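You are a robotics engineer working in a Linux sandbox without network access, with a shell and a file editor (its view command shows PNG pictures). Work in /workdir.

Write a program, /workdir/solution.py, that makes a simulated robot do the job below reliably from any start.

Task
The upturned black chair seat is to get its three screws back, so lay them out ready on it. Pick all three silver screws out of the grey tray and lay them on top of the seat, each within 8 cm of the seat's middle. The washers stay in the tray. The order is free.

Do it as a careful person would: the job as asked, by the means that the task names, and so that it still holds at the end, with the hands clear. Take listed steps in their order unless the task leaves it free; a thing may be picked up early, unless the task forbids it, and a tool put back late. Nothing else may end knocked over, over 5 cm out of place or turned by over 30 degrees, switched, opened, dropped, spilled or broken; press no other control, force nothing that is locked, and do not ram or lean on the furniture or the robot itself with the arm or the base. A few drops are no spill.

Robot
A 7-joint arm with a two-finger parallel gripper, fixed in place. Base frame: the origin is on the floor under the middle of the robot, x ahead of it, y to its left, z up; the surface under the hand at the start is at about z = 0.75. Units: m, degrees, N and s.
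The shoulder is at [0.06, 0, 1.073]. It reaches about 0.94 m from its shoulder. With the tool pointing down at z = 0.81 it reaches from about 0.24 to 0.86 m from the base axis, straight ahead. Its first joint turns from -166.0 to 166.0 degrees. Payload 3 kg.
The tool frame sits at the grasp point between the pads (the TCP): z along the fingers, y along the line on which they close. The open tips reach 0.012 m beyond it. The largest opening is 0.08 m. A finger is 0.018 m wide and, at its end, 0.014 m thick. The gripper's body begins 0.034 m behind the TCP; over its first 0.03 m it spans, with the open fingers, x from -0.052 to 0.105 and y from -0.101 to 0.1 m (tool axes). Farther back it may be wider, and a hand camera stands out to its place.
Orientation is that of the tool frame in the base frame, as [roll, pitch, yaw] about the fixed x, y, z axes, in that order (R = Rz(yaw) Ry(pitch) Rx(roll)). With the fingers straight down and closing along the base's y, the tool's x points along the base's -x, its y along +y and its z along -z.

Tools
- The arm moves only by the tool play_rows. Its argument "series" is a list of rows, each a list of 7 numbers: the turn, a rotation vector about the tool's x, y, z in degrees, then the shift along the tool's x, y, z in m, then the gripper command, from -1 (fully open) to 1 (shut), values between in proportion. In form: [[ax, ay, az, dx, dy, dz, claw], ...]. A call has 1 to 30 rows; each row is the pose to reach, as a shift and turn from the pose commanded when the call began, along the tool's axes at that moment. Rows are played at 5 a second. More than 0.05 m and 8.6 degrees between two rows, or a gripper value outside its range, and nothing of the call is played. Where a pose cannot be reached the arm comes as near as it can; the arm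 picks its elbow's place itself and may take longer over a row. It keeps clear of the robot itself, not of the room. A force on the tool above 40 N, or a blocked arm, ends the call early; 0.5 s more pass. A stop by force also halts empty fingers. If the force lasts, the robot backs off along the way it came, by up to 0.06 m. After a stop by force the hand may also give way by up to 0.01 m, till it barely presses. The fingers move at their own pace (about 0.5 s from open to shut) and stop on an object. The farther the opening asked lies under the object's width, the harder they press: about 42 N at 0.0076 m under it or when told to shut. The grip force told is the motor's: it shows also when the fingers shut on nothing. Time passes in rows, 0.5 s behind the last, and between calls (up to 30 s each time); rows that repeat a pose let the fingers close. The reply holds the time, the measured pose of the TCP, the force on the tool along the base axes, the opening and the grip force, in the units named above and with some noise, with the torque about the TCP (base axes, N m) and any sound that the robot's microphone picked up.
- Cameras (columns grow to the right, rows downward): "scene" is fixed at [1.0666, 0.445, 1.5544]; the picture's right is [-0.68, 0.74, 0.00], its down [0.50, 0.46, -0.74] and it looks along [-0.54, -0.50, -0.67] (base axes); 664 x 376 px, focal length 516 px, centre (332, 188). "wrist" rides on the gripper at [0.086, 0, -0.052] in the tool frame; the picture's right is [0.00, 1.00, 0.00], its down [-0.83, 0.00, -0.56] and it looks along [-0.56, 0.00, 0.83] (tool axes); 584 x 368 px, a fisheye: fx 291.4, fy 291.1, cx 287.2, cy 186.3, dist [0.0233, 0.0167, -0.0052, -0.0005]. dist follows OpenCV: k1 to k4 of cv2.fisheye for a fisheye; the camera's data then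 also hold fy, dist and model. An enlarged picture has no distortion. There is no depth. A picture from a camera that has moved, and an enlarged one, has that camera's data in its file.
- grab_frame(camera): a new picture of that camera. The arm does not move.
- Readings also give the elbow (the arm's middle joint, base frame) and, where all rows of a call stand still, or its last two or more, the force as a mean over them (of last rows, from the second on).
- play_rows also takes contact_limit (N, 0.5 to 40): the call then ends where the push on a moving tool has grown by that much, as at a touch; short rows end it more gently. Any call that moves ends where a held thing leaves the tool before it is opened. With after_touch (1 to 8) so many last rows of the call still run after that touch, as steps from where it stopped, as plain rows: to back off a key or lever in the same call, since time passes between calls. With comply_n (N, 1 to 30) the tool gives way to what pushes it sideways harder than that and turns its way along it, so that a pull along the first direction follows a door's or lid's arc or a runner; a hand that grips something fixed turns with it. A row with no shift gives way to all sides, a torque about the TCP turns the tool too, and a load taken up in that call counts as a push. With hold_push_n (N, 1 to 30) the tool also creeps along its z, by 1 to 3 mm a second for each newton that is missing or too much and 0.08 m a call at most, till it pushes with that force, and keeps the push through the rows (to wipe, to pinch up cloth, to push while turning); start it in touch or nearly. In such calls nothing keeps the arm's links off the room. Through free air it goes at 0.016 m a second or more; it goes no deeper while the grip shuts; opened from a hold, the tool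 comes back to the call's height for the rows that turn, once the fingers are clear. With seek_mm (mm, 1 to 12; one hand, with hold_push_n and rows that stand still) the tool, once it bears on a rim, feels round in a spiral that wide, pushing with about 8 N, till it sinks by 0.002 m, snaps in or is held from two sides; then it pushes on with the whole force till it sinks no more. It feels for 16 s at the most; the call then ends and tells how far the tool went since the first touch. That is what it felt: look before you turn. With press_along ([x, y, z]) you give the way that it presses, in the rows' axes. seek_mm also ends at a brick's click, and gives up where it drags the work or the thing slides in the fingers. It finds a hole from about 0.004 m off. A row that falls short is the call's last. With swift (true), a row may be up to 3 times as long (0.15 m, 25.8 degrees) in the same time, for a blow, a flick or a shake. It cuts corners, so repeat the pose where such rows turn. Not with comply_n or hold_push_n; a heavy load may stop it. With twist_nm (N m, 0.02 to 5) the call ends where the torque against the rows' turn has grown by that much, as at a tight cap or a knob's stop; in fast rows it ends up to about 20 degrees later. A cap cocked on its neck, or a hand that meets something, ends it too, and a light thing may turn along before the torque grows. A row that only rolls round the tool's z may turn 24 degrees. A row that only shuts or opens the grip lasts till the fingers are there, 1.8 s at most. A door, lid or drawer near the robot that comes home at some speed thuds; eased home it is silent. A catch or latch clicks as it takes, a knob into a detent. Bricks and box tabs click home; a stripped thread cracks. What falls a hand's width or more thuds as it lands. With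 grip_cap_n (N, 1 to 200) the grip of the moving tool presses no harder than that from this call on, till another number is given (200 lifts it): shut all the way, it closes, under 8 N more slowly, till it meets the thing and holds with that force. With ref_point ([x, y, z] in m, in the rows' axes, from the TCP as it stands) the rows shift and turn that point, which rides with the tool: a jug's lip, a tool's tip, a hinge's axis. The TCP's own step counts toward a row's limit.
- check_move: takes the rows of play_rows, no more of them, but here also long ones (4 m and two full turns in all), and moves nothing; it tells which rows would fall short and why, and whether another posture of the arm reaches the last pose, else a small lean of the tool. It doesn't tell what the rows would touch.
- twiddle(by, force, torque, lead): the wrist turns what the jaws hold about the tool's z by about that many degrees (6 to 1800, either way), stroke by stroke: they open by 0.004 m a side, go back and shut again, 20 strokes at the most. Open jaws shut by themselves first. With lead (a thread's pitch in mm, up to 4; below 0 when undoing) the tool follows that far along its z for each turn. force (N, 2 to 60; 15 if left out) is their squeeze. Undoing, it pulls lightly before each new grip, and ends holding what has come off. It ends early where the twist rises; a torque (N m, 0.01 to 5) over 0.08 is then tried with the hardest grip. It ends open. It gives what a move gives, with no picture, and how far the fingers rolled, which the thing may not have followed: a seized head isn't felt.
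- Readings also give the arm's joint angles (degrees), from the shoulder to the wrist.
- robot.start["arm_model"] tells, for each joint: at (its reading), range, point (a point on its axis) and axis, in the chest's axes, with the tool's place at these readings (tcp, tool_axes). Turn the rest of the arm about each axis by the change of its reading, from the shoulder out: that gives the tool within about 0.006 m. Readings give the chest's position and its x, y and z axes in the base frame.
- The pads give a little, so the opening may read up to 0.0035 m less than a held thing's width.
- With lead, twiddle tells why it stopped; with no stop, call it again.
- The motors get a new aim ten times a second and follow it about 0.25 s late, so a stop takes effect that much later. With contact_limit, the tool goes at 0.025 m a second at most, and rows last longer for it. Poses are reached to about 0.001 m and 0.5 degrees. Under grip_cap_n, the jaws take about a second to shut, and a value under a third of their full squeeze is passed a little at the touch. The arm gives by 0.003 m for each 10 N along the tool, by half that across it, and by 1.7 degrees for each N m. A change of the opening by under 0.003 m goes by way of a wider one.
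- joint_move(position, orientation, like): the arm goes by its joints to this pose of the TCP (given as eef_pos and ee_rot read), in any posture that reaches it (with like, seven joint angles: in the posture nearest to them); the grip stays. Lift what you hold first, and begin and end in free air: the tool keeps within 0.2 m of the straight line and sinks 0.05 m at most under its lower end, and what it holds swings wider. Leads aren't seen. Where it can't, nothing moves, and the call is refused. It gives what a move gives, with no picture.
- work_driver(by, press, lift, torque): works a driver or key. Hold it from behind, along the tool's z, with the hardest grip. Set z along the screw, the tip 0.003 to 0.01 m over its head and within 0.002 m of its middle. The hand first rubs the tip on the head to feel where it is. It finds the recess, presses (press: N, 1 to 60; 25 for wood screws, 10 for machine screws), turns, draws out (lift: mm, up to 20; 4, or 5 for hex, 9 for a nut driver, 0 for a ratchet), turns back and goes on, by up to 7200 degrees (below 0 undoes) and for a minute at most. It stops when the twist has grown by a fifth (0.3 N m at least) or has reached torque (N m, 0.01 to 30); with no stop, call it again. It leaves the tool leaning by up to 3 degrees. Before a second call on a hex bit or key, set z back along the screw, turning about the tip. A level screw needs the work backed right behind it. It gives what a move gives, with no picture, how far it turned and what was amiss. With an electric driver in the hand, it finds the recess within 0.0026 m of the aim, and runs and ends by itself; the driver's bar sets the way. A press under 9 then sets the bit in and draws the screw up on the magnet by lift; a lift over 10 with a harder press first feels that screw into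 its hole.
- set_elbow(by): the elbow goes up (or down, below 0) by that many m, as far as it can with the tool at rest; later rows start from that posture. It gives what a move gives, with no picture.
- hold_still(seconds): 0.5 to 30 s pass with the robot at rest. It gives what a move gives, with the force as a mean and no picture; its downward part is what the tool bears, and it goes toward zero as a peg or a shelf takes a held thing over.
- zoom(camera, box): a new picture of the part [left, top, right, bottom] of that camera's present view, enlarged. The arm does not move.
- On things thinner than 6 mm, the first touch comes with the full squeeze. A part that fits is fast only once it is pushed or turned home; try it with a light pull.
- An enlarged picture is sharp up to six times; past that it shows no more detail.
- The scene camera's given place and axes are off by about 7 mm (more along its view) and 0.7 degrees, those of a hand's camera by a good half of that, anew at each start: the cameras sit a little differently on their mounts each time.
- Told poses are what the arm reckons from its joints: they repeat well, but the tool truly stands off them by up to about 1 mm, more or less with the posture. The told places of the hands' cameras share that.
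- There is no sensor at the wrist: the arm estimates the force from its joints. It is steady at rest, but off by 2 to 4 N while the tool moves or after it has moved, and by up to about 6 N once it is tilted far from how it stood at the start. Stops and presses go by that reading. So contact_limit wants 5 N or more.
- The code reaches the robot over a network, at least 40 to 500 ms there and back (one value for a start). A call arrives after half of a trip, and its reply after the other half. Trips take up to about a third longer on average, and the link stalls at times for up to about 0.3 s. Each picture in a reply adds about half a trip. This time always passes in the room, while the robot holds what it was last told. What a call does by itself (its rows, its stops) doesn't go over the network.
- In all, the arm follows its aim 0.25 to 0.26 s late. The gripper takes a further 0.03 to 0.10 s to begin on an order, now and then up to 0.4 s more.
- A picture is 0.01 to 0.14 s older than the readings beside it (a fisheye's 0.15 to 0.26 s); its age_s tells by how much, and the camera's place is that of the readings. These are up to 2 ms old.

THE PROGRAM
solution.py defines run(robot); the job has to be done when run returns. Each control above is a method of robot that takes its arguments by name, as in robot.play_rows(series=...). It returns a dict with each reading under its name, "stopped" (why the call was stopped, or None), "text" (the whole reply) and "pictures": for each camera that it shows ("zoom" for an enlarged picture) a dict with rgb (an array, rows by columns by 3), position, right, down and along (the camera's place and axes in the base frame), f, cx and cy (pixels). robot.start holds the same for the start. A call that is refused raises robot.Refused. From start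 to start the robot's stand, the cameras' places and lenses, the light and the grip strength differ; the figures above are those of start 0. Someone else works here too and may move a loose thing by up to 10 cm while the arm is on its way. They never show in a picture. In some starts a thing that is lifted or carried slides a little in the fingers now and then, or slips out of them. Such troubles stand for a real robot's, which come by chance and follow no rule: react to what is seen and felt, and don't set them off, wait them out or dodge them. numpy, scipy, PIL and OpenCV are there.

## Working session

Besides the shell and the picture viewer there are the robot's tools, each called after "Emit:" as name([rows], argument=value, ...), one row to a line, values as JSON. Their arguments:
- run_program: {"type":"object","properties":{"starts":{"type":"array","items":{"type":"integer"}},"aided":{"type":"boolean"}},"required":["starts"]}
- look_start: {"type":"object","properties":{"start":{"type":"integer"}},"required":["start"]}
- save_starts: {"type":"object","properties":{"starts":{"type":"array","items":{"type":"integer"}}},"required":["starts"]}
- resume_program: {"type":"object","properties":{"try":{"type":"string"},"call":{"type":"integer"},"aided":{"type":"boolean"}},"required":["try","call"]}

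Start 0 reads:
clock: 0.0
eef_pos: [0.4581, 0.0027, 1.0631]
ee_rot: [180.0, 0.0, 180.0]
wrist_force: [0.0, 0.0, 0.0]
torque: [0.0, 0.0, 0.0]
width: 0.0801
finger_force: 0.1
joint angles: [0.0, -25.7, 0.4, 146.1, 0.2, 59.6, 0.2]
elbow: [-0.0031, 0.001, 1.3941]
chest position: [-0.0002, 0.0002, 1.0729]
chest axes: [[1.0, 0.0, 0.0], [0.0, 1.0, 0.0], [0.0, 0.0, 1.0]]
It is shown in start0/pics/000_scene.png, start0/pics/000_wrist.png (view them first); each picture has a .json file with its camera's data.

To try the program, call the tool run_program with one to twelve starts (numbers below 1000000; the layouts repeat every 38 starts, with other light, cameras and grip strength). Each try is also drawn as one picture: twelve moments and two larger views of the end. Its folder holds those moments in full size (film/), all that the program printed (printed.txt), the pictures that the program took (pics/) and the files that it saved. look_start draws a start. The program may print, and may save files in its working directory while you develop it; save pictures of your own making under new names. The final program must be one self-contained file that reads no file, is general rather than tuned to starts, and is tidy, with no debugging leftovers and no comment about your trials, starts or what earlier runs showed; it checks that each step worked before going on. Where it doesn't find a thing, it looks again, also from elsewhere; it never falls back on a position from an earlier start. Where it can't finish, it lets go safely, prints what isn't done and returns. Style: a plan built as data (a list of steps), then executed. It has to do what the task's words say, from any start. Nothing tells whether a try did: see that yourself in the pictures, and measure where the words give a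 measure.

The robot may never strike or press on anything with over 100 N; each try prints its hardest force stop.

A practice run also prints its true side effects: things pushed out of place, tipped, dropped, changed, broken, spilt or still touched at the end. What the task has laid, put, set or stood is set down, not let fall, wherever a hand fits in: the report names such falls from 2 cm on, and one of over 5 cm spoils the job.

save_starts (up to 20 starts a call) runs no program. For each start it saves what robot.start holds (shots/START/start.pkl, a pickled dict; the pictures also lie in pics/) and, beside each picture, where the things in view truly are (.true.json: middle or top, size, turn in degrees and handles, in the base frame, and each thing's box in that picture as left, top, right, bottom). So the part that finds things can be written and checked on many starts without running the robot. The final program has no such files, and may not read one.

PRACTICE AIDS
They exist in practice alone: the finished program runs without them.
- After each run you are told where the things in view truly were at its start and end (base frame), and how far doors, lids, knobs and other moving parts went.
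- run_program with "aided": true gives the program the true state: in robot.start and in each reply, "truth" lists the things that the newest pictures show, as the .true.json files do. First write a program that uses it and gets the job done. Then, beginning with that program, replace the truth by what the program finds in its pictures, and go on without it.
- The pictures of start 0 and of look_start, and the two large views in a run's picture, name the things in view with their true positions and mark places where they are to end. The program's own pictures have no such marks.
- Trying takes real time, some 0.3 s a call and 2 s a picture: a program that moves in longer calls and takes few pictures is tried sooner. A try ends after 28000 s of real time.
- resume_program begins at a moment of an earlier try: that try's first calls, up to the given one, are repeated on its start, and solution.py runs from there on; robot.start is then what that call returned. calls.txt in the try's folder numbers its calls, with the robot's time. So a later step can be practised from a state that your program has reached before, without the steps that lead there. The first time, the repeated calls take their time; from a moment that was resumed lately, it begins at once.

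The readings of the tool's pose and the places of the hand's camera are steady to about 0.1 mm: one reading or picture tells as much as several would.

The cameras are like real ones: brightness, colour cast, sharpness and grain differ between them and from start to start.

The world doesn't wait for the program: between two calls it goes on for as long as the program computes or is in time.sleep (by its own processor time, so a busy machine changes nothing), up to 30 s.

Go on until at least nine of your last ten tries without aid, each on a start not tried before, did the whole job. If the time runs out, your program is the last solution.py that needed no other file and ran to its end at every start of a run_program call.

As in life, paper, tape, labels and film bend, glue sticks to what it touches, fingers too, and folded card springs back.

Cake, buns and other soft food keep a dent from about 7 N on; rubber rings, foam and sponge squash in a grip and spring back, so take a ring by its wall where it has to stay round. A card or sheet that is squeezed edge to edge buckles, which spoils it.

```bash
cd /workdir; ls -laR . | head -50; cat start0/pics/*.json; nproc; free -g; python3 -c "import cv2, scipy, numpy; print(cv2.__version__, scipy.__version__, numpy.__version__)"; pip list 2>/dev/null
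```

```text
.:
total 16
drwxr-xr-x  4 agent agent 4096 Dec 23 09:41 .
drwxr-xr-x 22 root  root  4096 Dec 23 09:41 ..
drwxr-xr-x  2 agent agent 4096 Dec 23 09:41 pics
drwxr-xr-x  3 agent agent 4096 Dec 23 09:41 start0

./pics:
total 8
drwxr-xr-x 2 agent agent 4096 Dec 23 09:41 .
drwxr-xr-x 4 agent agent 4096 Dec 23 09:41 ..

./start0:
total 12
drwxr-xr-x 3 agent agent 4096 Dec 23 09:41 .
drwxr-xr-x 4 agent agent 4096 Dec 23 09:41 ..
drwxr-xr-x 2 agent agent 4096 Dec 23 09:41 pics

./start0/pics:
total 700
drwxr-xr-x 2 agent agent   4096 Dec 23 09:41 .
drwxr-xr-x 3 agent agent   4096 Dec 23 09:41 ..
-rw-r--r-- 1 agent agent    197 Jan  1  1970 000_scene.json
-rw-r--r-- 1 agent agent 434941 Jan  1  1970 000_scene.png
-rw-r--r-- 1 agent agent    272 Jan  1  1970 000_wrist.json
-rw-r--r-- 1 agent agent 261106 Jan  1  1970 000_wrist.png
{"position": [1.0666, 0.445, 1.5544], "right": [-0.6765, 0.7364, 0.0], "down": [0.4966, 0.4561, -0.7385], "along": [-0.5438, -0.4996, -0.6743], "f": 516.5, "cx": 332.0, "cy": 188.0, "age_s": 0.015}{"position": [0.371, 0.0012, 1.1146], "right": [-0.0012, 1.0, -0.0006], "down": [0.8273, 0.0013, 0.5616], "along": [0.5616, 0.0002, -0.8273], "f": 291.4, "cx": 287.2, "cy": 186.3, "fy": 291.1, "dist": [0.0233, 0.0167, -0.0052, -0.0005], "model": "fisheye", "age_s": 0.231}2
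               total        used        free      shared  buff/cache   available
Mem:               3           0           3           0           0           3
Swap:              0           0           0
4.12.0 1.16.1 2.3.5
```

View /workdir/start0/pics/000_scene.png

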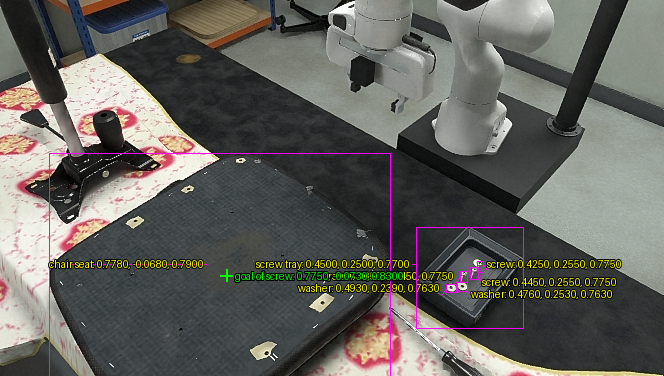

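View /workdir/start0/pics/000_wrist.png

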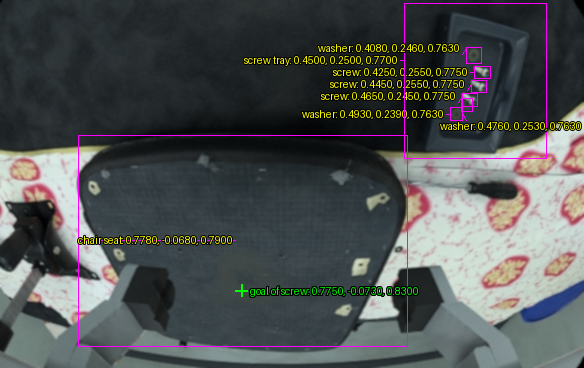

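Emit:
save_starts(starts=[0,1,2,3,4,5,6,7,8,9,10,11,12,13,14,15,16,17,18,19])

```text
shots/0: start.pkl, pics/000_scene.true.json, pics/000_wrist.true.json
shots/1: start.pkl, pics/000_scene.true.json, pics/000_wrist.true.json
shots/2: start.pkl, pics/000_scene.true.json, pics/000_wrist.true.json
shots/3: start.pkl, pics/000_scene.true.json, pics/000_wrist.true.json
shots/4: start.pkl, pics/000_scene.true.json, pics/000_wrist.true.json
shots/5: start.pkl, pics/000_scene.true.json, pics/000_wrist.true.json
shots/6: start.pkl, pics/000_scene.true.json, pics/000_wrist.true.json
shots/7: start.pkl, pics/000_scene.true.json, pics/000_wrist.true.json
shots/8: start.pkl, pics/000_scene.true.json, pics/000_wrist.true.json
shots/9: start.pkl, pics/000_scene.true.json, pics/000_wrist.true.json
shots/10: start.pkl, pics/000_scene.true.json, pics/000_wrist.true.json
shots/11: start.pkl, pics/000_scene.true.json, pics/000_wrist.true.json
shots/12: start.pkl, pics/000_scene.true.json, pics/000_wrist.true.json
shots/13: start.pkl, pics/000_scene.true.json, pics/000_wrist.true.json
shots/14: start.pkl, pics/000_scene.true.json, pics/000_wrist.true.json
shots/15: start.pkl, pics/000_scene.true.json, pics/000_wrist.true.json
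shots/16: start.pkl, pics/000_scene.true.json, pics/000_wrist.true.json
shots/17: start.pkl, pics/000_scene.true.json, pics/000_wrist.true.json
shots/18: start.pkl, pics/000_scene.true.json, pics/000_wrist.true.json
shots/19: start.pkl, pics/000_scene.true.json, pics/000_wrist.true.json
```

Emit:
look_start(start=1)

```text
clock: 0.0
eef_pos: [0.5076, -0.0437, 1.0674]
ee_rot: [-180.0, 0.0, -180.0]
wrist_force: [0.0, 0.0, 0.0]
torque: [0.0, 0.0, 0.0]
width: 0.0799
finger_force: 0.1
joint angles: [-3.7, -16.5, -1.8, 137.2, -0.6, 59.3, -5.1]
elbow: [0.0489, -0.0021, 1.3989]
chest position: [0.0001, 0.0, 1.0729]
chest axes: [[1.0, -0.0002, 0.0], [0.0002, 1.0, 0.0], [0.0, 0.0, 1.0]]
pictures: runs/002_start1/pics/000_scene.png, runs/002_start1/pics/000_wrist.png
```

Emit:
save_starts(starts=[20,21,22,23,24,25,26,27,28,29,30,31,32,33,34,35,36,37])

```text
shots/20: start.pkl, pics/000_scene.true.json, pics/000_wrist.true.json
shots/21: start.pkl, pics/000_scene.true.json, pics/000_wrist.true.json
shots/22: start.pkl, pics/000_scene.true.json, pics/000_wrist.true.json
shots/23: start.pkl, pics/000_scene.true.json, pics/000_wrist.true.json
shots/24: start.pkl, pics/000_scene.true.json, pics/000_wrist.true.json
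shots/25: start.pkl, pics/000_scene.true.json, pics/000_wrist.true.json
shots/26: start.pkl, pics/000_scene.true.json, pics/000_wrist.true.json
shots/27: start.pkl, pics/000_scene.true.json, pics/000_wrist.true.json
shots/28: start.pkl, pics/000_scene.true.json, pics/000_wrist.true.json
shots/29: start.pkl, pics/000_scene.true.json, pics/000_wrist.true.json
shots/30: start.pkl, pics/000_scene.true.json, pics/000_wrist.true.json
shots/31: start.pkl, pics/000_scene.true.json, pics/000_wrist.true.json
shots/32: start.pkl, pics/000_scene.true.json, pics/000_wrist.true.json
shots/33: start.pkl, pics/000_scene.true.json, pics/000_wrist.true.json
shots/34: start.pkl, pics/000_scene.true.json, pics/000_wrist.true.json
shots/35: start.pkl, pics/000_scene.true.json, pics/000_wrist.true.json
shots/36: start.pkl, pics/000_scene.true.json, pics/000_wrist.true.json
shots/37: start.pkl, pics/000_scene.true.json, pics/000_wrist.true.json
```

```bash
cd /workdir; ls shots/0 shots/0/pics; cat shots/0/pics/000_scene.true.json; echo; cat shots/0/pics/000_wrist.true.json; python3 -c "
import pickle
d=pickle.load(open('shots/0/start.pkl','rb'))
for k,v in d.items():
    if k!='pictures': print(k,':',v)
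for k,v in d['pictures'].items():
    print(k,{a:(b if a!='rgb' else b.shape) for a,b in v.items()})
"
```

```text
shots/0:
pics
start.pkl

shots/0/pics:
000_scene.json
000_scene.png
000_scene.true.json
000_wrist.json
000_wrist.png
000_wrist.true.json
{"time_s": 0.0, "things": [{"name": "screw", "centre": [0.425, 0.255, 0.775], "size": [0.011, 0.011, 0.026], "yaw": -90.0, "tilt": 0, "foot_top_z": [0.762, 0.788], "box": [477, 261, 483, 272]}, {"name": "chair seat centre", "top": [0.793, -0.083, 0.83], "size": [0.2, 0.26], "yaw": -90.0}, {"name": "screw", "centre": [0.445, 0.255, 0.775], "size": [0.011, 0.011, 0.026], "yaw": -90.0, "tilt": 0, "foot_top_z": [0.762, 0.788], "box": [470, 267, 478, 279]}, {"name": "screw", "centre": [0.465, 0.245, 0.775], "size": [0.011, 0.011, 0.026], "yaw": -90.0, "tilt": 0, "foot_top_z": [0.762, 0.788], "box": [460, 271, 467, 282]}, {"name": "washer", "centre": [0.493, 0.239, 0.763], "size": [0.018, 0.018, 0.002], "yaw": -50.0, "tilt": 0, "foot_top_z": [0.762, 0.763], "box": [446, 284, 456, 292]}, {"name": "screw tray", "centre": [0.45, 0.25, 0.77], "size": [0.124, 0.18, 0.04], "yaw": -90.0, "tilt": 0, "foot_top_z": [0.75, 0.79], "box": [416, 227, 523, 328]}, {"name": "washer", "centre": [0.408, 0.246, 0.763], "size": [0.018, 0.018, 0.002], "yaw": -30.0, "tilt": 0, "foot_top_z": [0.762, 0.763]}, {"name": "washer", "centre": [0.476, 0.253, 0.763], "size": [0.018, 0.018, 0.002], "yaw": -70.0, "tilt": 0, "foot_top_z": [0.762, 0.763], "box": [457, 282, 467, 291]}, {"name": "chair seat", "centre": [0.778, -0.068, 0.79], "size": [0.473, 0.519, 0.08], "yaw": -90.0, "tilt": 0, "foot_top_z": [0.75, 0.83], "box": [49, 153, 390, 376]}]}
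{"time_s": 0.0, "things": [{"name": "screw", "centre": [0.425, 0.255, 0.775], "size": [0.011, 0.011, 0.026], "yaw": -90.0, "tilt": 0, "foot_top_z": [0.762, 0.788], "box": [474, 66, 490, 78]}, {"name": "chair seat centre", "top": [0.793, -0.083, 0.83], "size": [0.2, 0.26], "yaw": -90.0}, {"name": "screw", "centre": [0.445, 0.255, 0.775], "size": [0.011, 0.011, 0.026], "yaw": -90.0, "tilt": 0, "foot_top_z": [0.762, 0.788], "box": [471, 80, 486, 92]}, {"name": "screw", "centre": [0.465, 0.245, 0.775], "size": [0.011, 0.011, 0.026], "yaw": -90.0, "tilt": 0, "foot_top_z": [0.762, 0.788], "box": [462, 93, 477, 106]}, {"name": "washer", "centre": [0.493, 0.239, 0.763], "size": [0.018, 0.018, 0.002], "yaw": -50.0, "tilt": 0, "foot_top_z": [0.762, 0.763], "box": [450, 107, 462, 120]}, {"name": "screw tray", "centre": [0.45, 0.25, 0.77], "size": [0.124, 0.18, 0.04], "yaw": -90.0, "tilt": 0, "foot_top_z": [0.75, 0.79], "box": [404, 3, 546, 158]}, {"name": "washer", "centre": [0.408, 0.246, 0.763], "size": [0.018, 0.018, 0.002], "yaw": -30.0, "tilt": 0, "foot_top_z": [0.762, 0.763], "box": [466, 47, 481, 63]}, {"name": "washer", "centre": [0.476, 0.253, 0.763], "size": [0.018, 0.018, 0.002], "yaw": -70.0, "tilt": 0, "foot_top_z": [0.762, 0.763], "box": [461, 98, 472, 111]}, {"name": "chair seat", "centre": [0.778, -0.068, 0.79], "size": [0.473, 0.519, 0.08], "yaw": -90.0, "tilt": 0, "foot_top_z": [0.75, 0.83], "box": [78, 135, 407, 346]}]}stopped : None
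text : clock: 0.0
eef_pos: [0.4581, 0.0027, 1.0631]
ee_rot: [180.0, 0.0, 180.0]
wrist_force: [0.0, 0.0, 0.0]
torque: [0.0, 0.0, 0.0]
width: 0.0801
finger_force: 0.1
joint angles: [0.0, -25.7, 0.4, 146.1, 0.2, 59.6, 0.2]
elbow: [-0.0031, 0.001, 1.3941]
chest position: [-0.0002, 0.0002, 1.0729]
chest axes: [[1.0, 0.0, 0.0], [0.0, 1.0, 0.0], [0.0, 0.0, 1.0]]
clock : 0.0
eef_pos : [0.4581, 0.0027, 1.0631]
ee_rot : [180.0, 0.0, 180.0]
wrist_force : [0.0, 0.0, 0.0]
torque : [0.0, 0.0, 0.0]
width : 0.0801
finger_force : 0.1
joint angles : [0.0, -25.7, 0.4, 146.1, 0.2, 59.6, 0.2]
elbow : [-0.0031, 0.001, 1.3941]
chest position : [-0.0002, 0.0002, 1.0729]
chest axes : [[1.0, 0.0, 0.0], [0.0, 1.0, 0.0], [0.0, 0.0, 1.0]]
arm_model : {'at': [-0.03, -25.67, 0.39, 146.11, 0.2, 59.58, 0.17], 'range': [[-164.0, 164.0], [-99.0, 99.0], [-164.0, 164.0], [6.0, 174.0], [-164.0, 164.0], [-33.0, 179.0], [-209.0, 119.0]], 'point': [[0.06, 0.0, 0.0], [0.06, 0.0, 0.0], [-0.0769, 0.0001, 0.2848], [-0.0026, 0.0006, 0.3205], [0.3703, 0.0023, 0.1971], [0.3703, 0.0023, 0.1971], [0.4583, 0.0027, 0.0901]], 'axis': [[0.0, 0.0, 1.0], [0.0005, 1.0, 0.0], [-0.4332, 0.0002, 0.9013], [-0.0056, 1.0, -0.003], [0.8622, 0.0034, -0.5066], [-0.0039, 1.0, 0.0], [-0.0003, 0.0, -1.0]], 'slides': [False, False, False, False, False, False, False], 'tcp': [0.4582, 0.0027, -0.0099], 'tool_axes': [[-1.0, -0.0009, 0.0003], [-0.0009, 1.0, 0.0], [-0.0003, 0.0, -1.0]]}
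scene {'position': array([1.0666, 0.445 , 1.5544]), 'right': array([-0.6765,  0.7364,  0.    ]), 'down': array([ 0.4966,  0.4561, -0.7385]), 'along': array([-0.5438, -0.4996, -0.6743]), 'f': 516.5, 'cx': 332.0, 'cy': 188.0, 'age_s': 0.015, 'rgb': (376, 664, 3)}
wrist {'position': array([0.371 , 0.0012, 1.1146]), 'right': array([-1.2e-03,  1.0e+00, -6.0e-04]), 'down': array([0.8273, 0.0013, 0.5616]), 'along': array([ 5.616e-01,  2.000e-04, -8.273e-01]), 'f': 291.4, 'cx': 287.2, 'cy': 186.3, 'fy': 291.1, 'dist': array([ 0.0233,  0.0167, -0.0052, -0.0005]), 'model': 'fisheye', 'age_s': 0.231, 'rgb': (368, 584, 3)}
```

```bash
cd /workdir; cat > tab.py <<'E'
import pickle, json, numpy as np
from PIL import Image
for s in range(38):
    d=pickle.load(open(f'shots/{s}/start.pkl','rb'))
    th={}
    T=json.load(open(f'shots/{s}/pics/000_scene.true.json'))['things']
    W=json.load(open(f'shots/{s}/pics/000_wrist.true.json'))['things']
    print('==',s,d['eef_pos'],d['ee_rot'],d['chest position'],np.round(d['pictures']['scene']['position'],2),d['pictures']['scene']['rgb'].shape, d['pictures']['wrist']['rgb'].shape,d['pictures']['wrist']['f'])
    seen=set()
    for t in sorted(T+W,key=lambda t:t['name']):
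        k=(t['name'],tuple(t.get('centre',t.get('top'))))
        if k in seen: continue
        seen.add(k)
        print('   ',t['name'],k[1],t['size'],t['yaw'],t.get('tilt'),t.get('foot_top_z'))
E
python3 tab.py > tab.txt; head -130 tab.txt; grep -v == tab.txt | awk -F'(' '{print $1}' | sort | uniq -c
```

```text
== 0 [0.4581, 0.0027, 1.0631] [180.0, 0.0, 180.0] [-0.0002, 0.0002, 1.0729] [1.07 0.44 1.55] (376, 664, 3) (368, 584, 3) 291.4
    chair seat (0.778, -0.068, 0.79) [0.473, 0.519, 0.08] -90.0 0 [0.75, 0.83]
    chair seat centre (0.793, -0.083, 0.83) [0.2, 0.26] -90.0 None None
    screw (0.425, 0.255, 0.775) [0.011, 0.011, 0.026] -90.0 0 [0.762, 0.788]
    screw (0.445, 0.255, 0.775) [0.011, 0.011, 0.026] -90.0 0 [0.762, 0.788]
    screw (0.465, 0.245, 0.775) [0.011, 0.011, 0.026] -90.0 0 [0.762, 0.788]
    screw tray (0.45, 0.25, 0.77) [0.124, 0.18, 0.04] -90.0 0 [0.75, 0.79]
    washer (0.493, 0.239, 0.763) [0.018, 0.018, 0.002] -50.0 0 [0.762, 0.763]
    washer (0.408, 0.246, 0.763) [0.018, 0.018, 0.002] -30.0 0 [0.762, 0.763]
    washer (0.476, 0.253, 0.763) [0.018, 0.018, 0.002] -70.0 0 [0.762, 0.763]
== 1 [0.5076, -0.0437, 1.0674] [-180.0, 0.0, -180.0] [0.0001, 0.0, 1.0729] [0.96 0.49 1.63] (376, 664, 3) (368, 584, 3) 291.4
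    chair seat (0.778, -0.018, 0.79) [0.473, 0.519, 0.08] -90.0 0 [0.75, 0.83]
    chair seat centre (0.793, -0.033, 0.83) [0.2, 0.26] -90.0 None None
    flat screwdriver (0.768, -0.292, 0.764) [0.212, 0.033, 0.028] 6.0 0 [0.75, 0.778]
    screw (0.425, 0.305, 0.775) [0.011, 0.011, 0.026] -90.0 0 [0.762, 0.788]
    screw (0.445, 0.305, 0.775) [0.011, 0.011, 0.026] -90.0 0 [0.762, 0.788]
    screw (0.465, 0.295, 0.775) [0.011, 0.011, 0.026] -90.0 0 [0.762, 0.788]
== 2 [0.1814, 0.3616, 1.0122] [180.0, 0.0, -180.0] [-0.0001, -0.0, 1.0728] [1.24 0.27 1.57] (376, 664, 3) (368, 584, 3) 291.4
    chair seat centre (0.843, 0.017, 0.83) [0.2, 0.26] -90.0 None None
    screw (0.475, 0.355, 0.775) [0.011, 0.011, 0.026] -90.0 0 [0.762, 0.788]
    screw (0.495, 0.355, 0.775) [0.011, 0.011, 0.026] -90.0 0 [0.762, 0.788]
    screw (0.515, 0.345, 0.775) [0.011, 0.011, 0.026] -90.0 0 [0.762, 0.788]
    screw tray (0.5, 0.35, 0.77) [0.124, 0.18, 0.04] -90.0 0 [0.75, 0.79]
    washer (0.458, 0.346, 0.763) [0.018, 0.018, 0.002] -30.0 0 [0.762, 0.763]
    washer (0.526, 0.353, 0.763) [0.018, 0.018, 0.002] -70.0 0 [0.762, 0.763]
    washer (0.543, 0.339, 0.763) [0.018, 0.018, 0.002] -50.0 0 [0.762, 0.763]
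== 3 [0.397, 0.1054, 1.1095] [180.0, 0.0, 180.0] [0.0001, 0.0001, 1.0731] [ 1.23 -0.35  1.4 ] (376, 664, 3) (368, 584, 3) 291.4
    chair seat centre (0.843, -0.033, 0.83) [0.2, 0.26] -90.0 None None
    screw (0.475, 0.305, 0.775) [0.011, 0.011, 0.026] -90.0 0 [0.762, 0.788]
    screw (0.495, 0.305, 0.775) [0.011, 0.011, 0.026] -90.0 0 [0.762, 0.788]
    screw (0.515, 0.295, 0.775) [0.011, 0.011, 0.026] -90.0 0 [0.762, 0.788]
    screw tray (0.5, 0.3, 0.77) [0.124, 0.18, 0.04] -90.0 0 [0.75, 0.79]
    washer (0.458, 0.296, 0.763) [0.018, 0.018, 0.002] -30.0 0 [0.762, 0.763]
    washer (0.543, 0.289, 0.763) [0.018, 0.018, 0.002] -50.0 0 [0.762, 0.763]
== 4 [0.3844, 0.4067, 1.031] [180.0, 0.0, -180.0] [0.0001, -0.0001, 1.0729] [ 0.39 -0.49  1.64] (376, 664, 3) (368, 584, 3) 291.4
    chair seat centre (0.793, -0.083, 0.83) [0.2, 0.26] -90.0 None None
    cross-head screwdriver (0.616, 0.3, 0.764) [0.237, 0.033, 0.028] -95.0 0 [0.75, 0.778]
    screw (0.425, 0.255, 0.775) [0.011, 0.011, 0.026] -90.0 0 [0.762, 0.788]
    screw (0.445, 0.255, 0.775) [0.011, 0.011, 0.026] -90.0 0 [0.762, 0.788]
    screw (0.465, 0.245, 0.775) [0.011, 0.011, 0.026] -90.0 0 [0.762, 0.788]
    screw tray (0.45, 0.25, 0.77) [0.124, 0.18, 0.04] -90.0 0 [0.75, 0.79]
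    washer (0.408, 0.246, 0.763) [0.018, 0.018, 0.002] -30.0 0 [0.762, 0.763]
    washer (0.476, 0.253, 0.763) [0.018, 0.018, 0.002] -70.0 0 [0.762, 0.763]
    washer (0.493, 0.239, 0.763) [0.018, 0.018, 0.002] -50.0 0 [0.762, 0.763]
== 5 [0.4829, -0.0251, 1.0739] [180.0, 0.1, 179.8] [-0.0002, 0.0, 1.0732] [0.84 0.57 1.64] (376, 664, 3) (368, 584, 3) 291.4
    chair seat (0.778, -0.018, 0.79) [0.473, 0.519, 0.08] -90.0 0 [0.75, 0.83]
    chair seat centre (0.793, -0.033, 0.83) [0.2, 0.26] -90.0 None None
    screw (0.425, 0.305, 0.775) [0.011, 0.011, 0.026] -90.0 0 [0.762, 0.788]
    screw (0.445, 0.305, 0.775) [0.011, 0.011, 0.026] -90.0 0 [0.762, 0.788]
    screw (0.465, 0.295, 0.775) [0.011, 0.011, 0.026] -90.0 0 [0.762, 0.788]
    screw tray (0.45, 0.3, 0.77) [0.124, 0.18, 0.04] -90.0 0 [0.75, 0.79]
    washer (0.493, 0.289, 0.763) [0.018, 0.018, 0.002] -50.0 0 [0.762, 0.763]
== 6 [0.4265, 0.0933, 1.1069] [179.9, 0.1, 179.9] [0.0001, -0.0002, 1.0729] [1.31 0.33 1.45] (376, 664, 3) (368, 584, 3) 291.4
    chair seat centre (0.843, 0.017, 0.83) [0.2, 0.26] -90.0 None None
    screw (0.475, 0.355, 0.775) [0.011, 0.011, 0.026] -90.0 0 [0.762, 0.788]
    screw (0.495, 0.355, 0.775) [0.011, 0.011, 0.026] -90.0 0 [0.762, 0.788]
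    screw (0.515, 0.345, 0.775) [0.011, 0.011, 0.026] -90.0 0 [0.762, 0.788]
    screw tray (0.5, 0.35, 0.77) [0.124, 0.18, 0.04] -90.0 0 [0.75, 0.79]
    washer (0.458, 0.346, 0.763) [0.018, 0.018, 0.002] -30.0 0 [0.762, 0.763]
    washer (0.543, 0.339, 0.763) [0.018, 0.018, 0.002] -50.0 0 [0.762, 0.763]
    washer (0.526, 0.353, 0.763) [0.018, 0.018, 0.002] -70.0 0 [0.762, 0.763]
== 7 [0.4946, -0.0266, 1.0224] [-180.0, 0.0, 180.0] [0.0, -0.0, 1.0728] [1.37 0.08 1.41] (376, 664, 3) (368, 584, 3) 291.4
    chair seat (0.828, -0.018, 0.79) [0.473, 0.519, 0.08] -90.0 0 [0.75, 0.83]
    chair seat centre (0.843, -0.033, 0.83) [0.2, 0.26] -90.0 None None
    screw (0.475, 0.305, 0.775) [0.011, 0.011, 0.026] -90.0 0 [0.762, 0.788]
    screw (0.495, 0.305, 0.775) [0.011, 0.011, 0.026] -90.0 0 [0.762, 0.788]
    screw (0.515, 0.295, 0.775) [0.011, 0.011, 0.026] -90.0 0 [0.762, 0.788]
    screw tray (0.5, 0.3, 0.77) [0.124, 0.18, 0.04] -90.0 0 [0.75, 0.79]
    washer (0.543, 0.289, 0.763) [0.018, 0.018, 0.002] -50.0 0 [0.762, 0.763]
    washer (0.458, 0.296, 0.763) [0.018, 0.018, 0.002] -30.0 0 [0.762, 0.763]
    washer (0.526, 0.303, 0.763) [0.018, 0.018, 0.002] -70.0 0 [0.762, 0.763]
== 8 [0.5331, -0.0003, 1.0395] [180.0, 0.1, -180.0] [-0.0001, -0.0, 1.073] [ 0.25 -0.56  1.53] (376, 664, 3) (368, 584, 3) 291.4
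    chair seat (0.778, -0.068, 0.79) [0.473, 0.519, 0.08] -90.0 0 [0.75, 0.83]
    chair seat centre (0.793, -0.083, 0.83) [0.2, 0.26] -90.0 None None
    screw (0.425, 0.255, 0.775) [0.011, 0.011, 0.026] -90.0 0 [0.762, 0.788]
    screw (0.445, 0.255, 0.775) [0.011, 0.011, 0.026] -90.0 0 [0.762, 0.788]
    screw (0.465, 0.245, 0.775) [0.011, 0.011, 0.026] -90.0 0 [0.762, 0.788]
    screw tray (0.45, 0.25, 0.77) [0.124, 0.18, 0.04] -90.0 0 [0.75, 0.79]
    washer (0.493, 0.239, 0.763) [0.018, 0.018, 0.002] -50.0 0 [0.762, 0.763]
    washer (0.476, 0.253, 0.763) [0.018, 0.018, 0.002] -70.0 0 [0.762, 0.763]
    washer (0.408, 0.246, 0.763) [0.018, 0.018, 0.002] -30.0 0 [0.762, 0.763]
    washer (0.767, 0.216, 0.751) [0.018, 0.018, 0.002] -90.0 0 [0.75, 0.751]
== 9 [0.4591, -0.1942, 1.0137] [-180.0, 0.0, 180.0] [0.0002, 0.0001, 1.073] [1.23 0.3  1.45] (376, 664, 3) (368, 584, 3) 291.4
    chair seat (0.778, -0.018, 0.79) [0.473, 0.519, 0.08] -90.0 0 [0.75, 0.83]
    chair seat centre (0.793, -0.033, 0.83) [0.2, 0.26] -90.0 None None
    flat screwdriver (0.768, -0.292, 0.764) [0.212, 0.033, 0.028] 6.0 0 [0.75, 0.778]
      6     chair seat 
     10     chair seat centre 
      1     cross-head screwdriver 
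      2     flat screwdriver 
     27     screw 
      8     screw tray 
     22     washer Traceback (most recent call last):
  File "/workdir/tab.py", line 14, in <module>
    print('   ',t['name'],k[1],t['size'],t['yaw'],t.get('tilt'),t.get('foot_top_z'))
                               ~^^^^^^^^
KeyError: 'size'
```

```bash
cd /workdir; mkdir -p v; python3 -c "
from PIL import Image
for cam in ['scene','wrist']:
  for g in range(0,38,12):
    ims=[Image.open(f'shots/{s}/pics/000_{cam}.png') for s in range(g,min(38,g+12))]
    w,h=ims[0].size
    M=Image.new('RGB',(w*3,h*4))
    for i,im in enumerate(ims): M.paste(im,((i%3)*w,(i//3)*h))
    M.save(f'v/{cam}_{g}.png')
"
```

```text
(no output)
```

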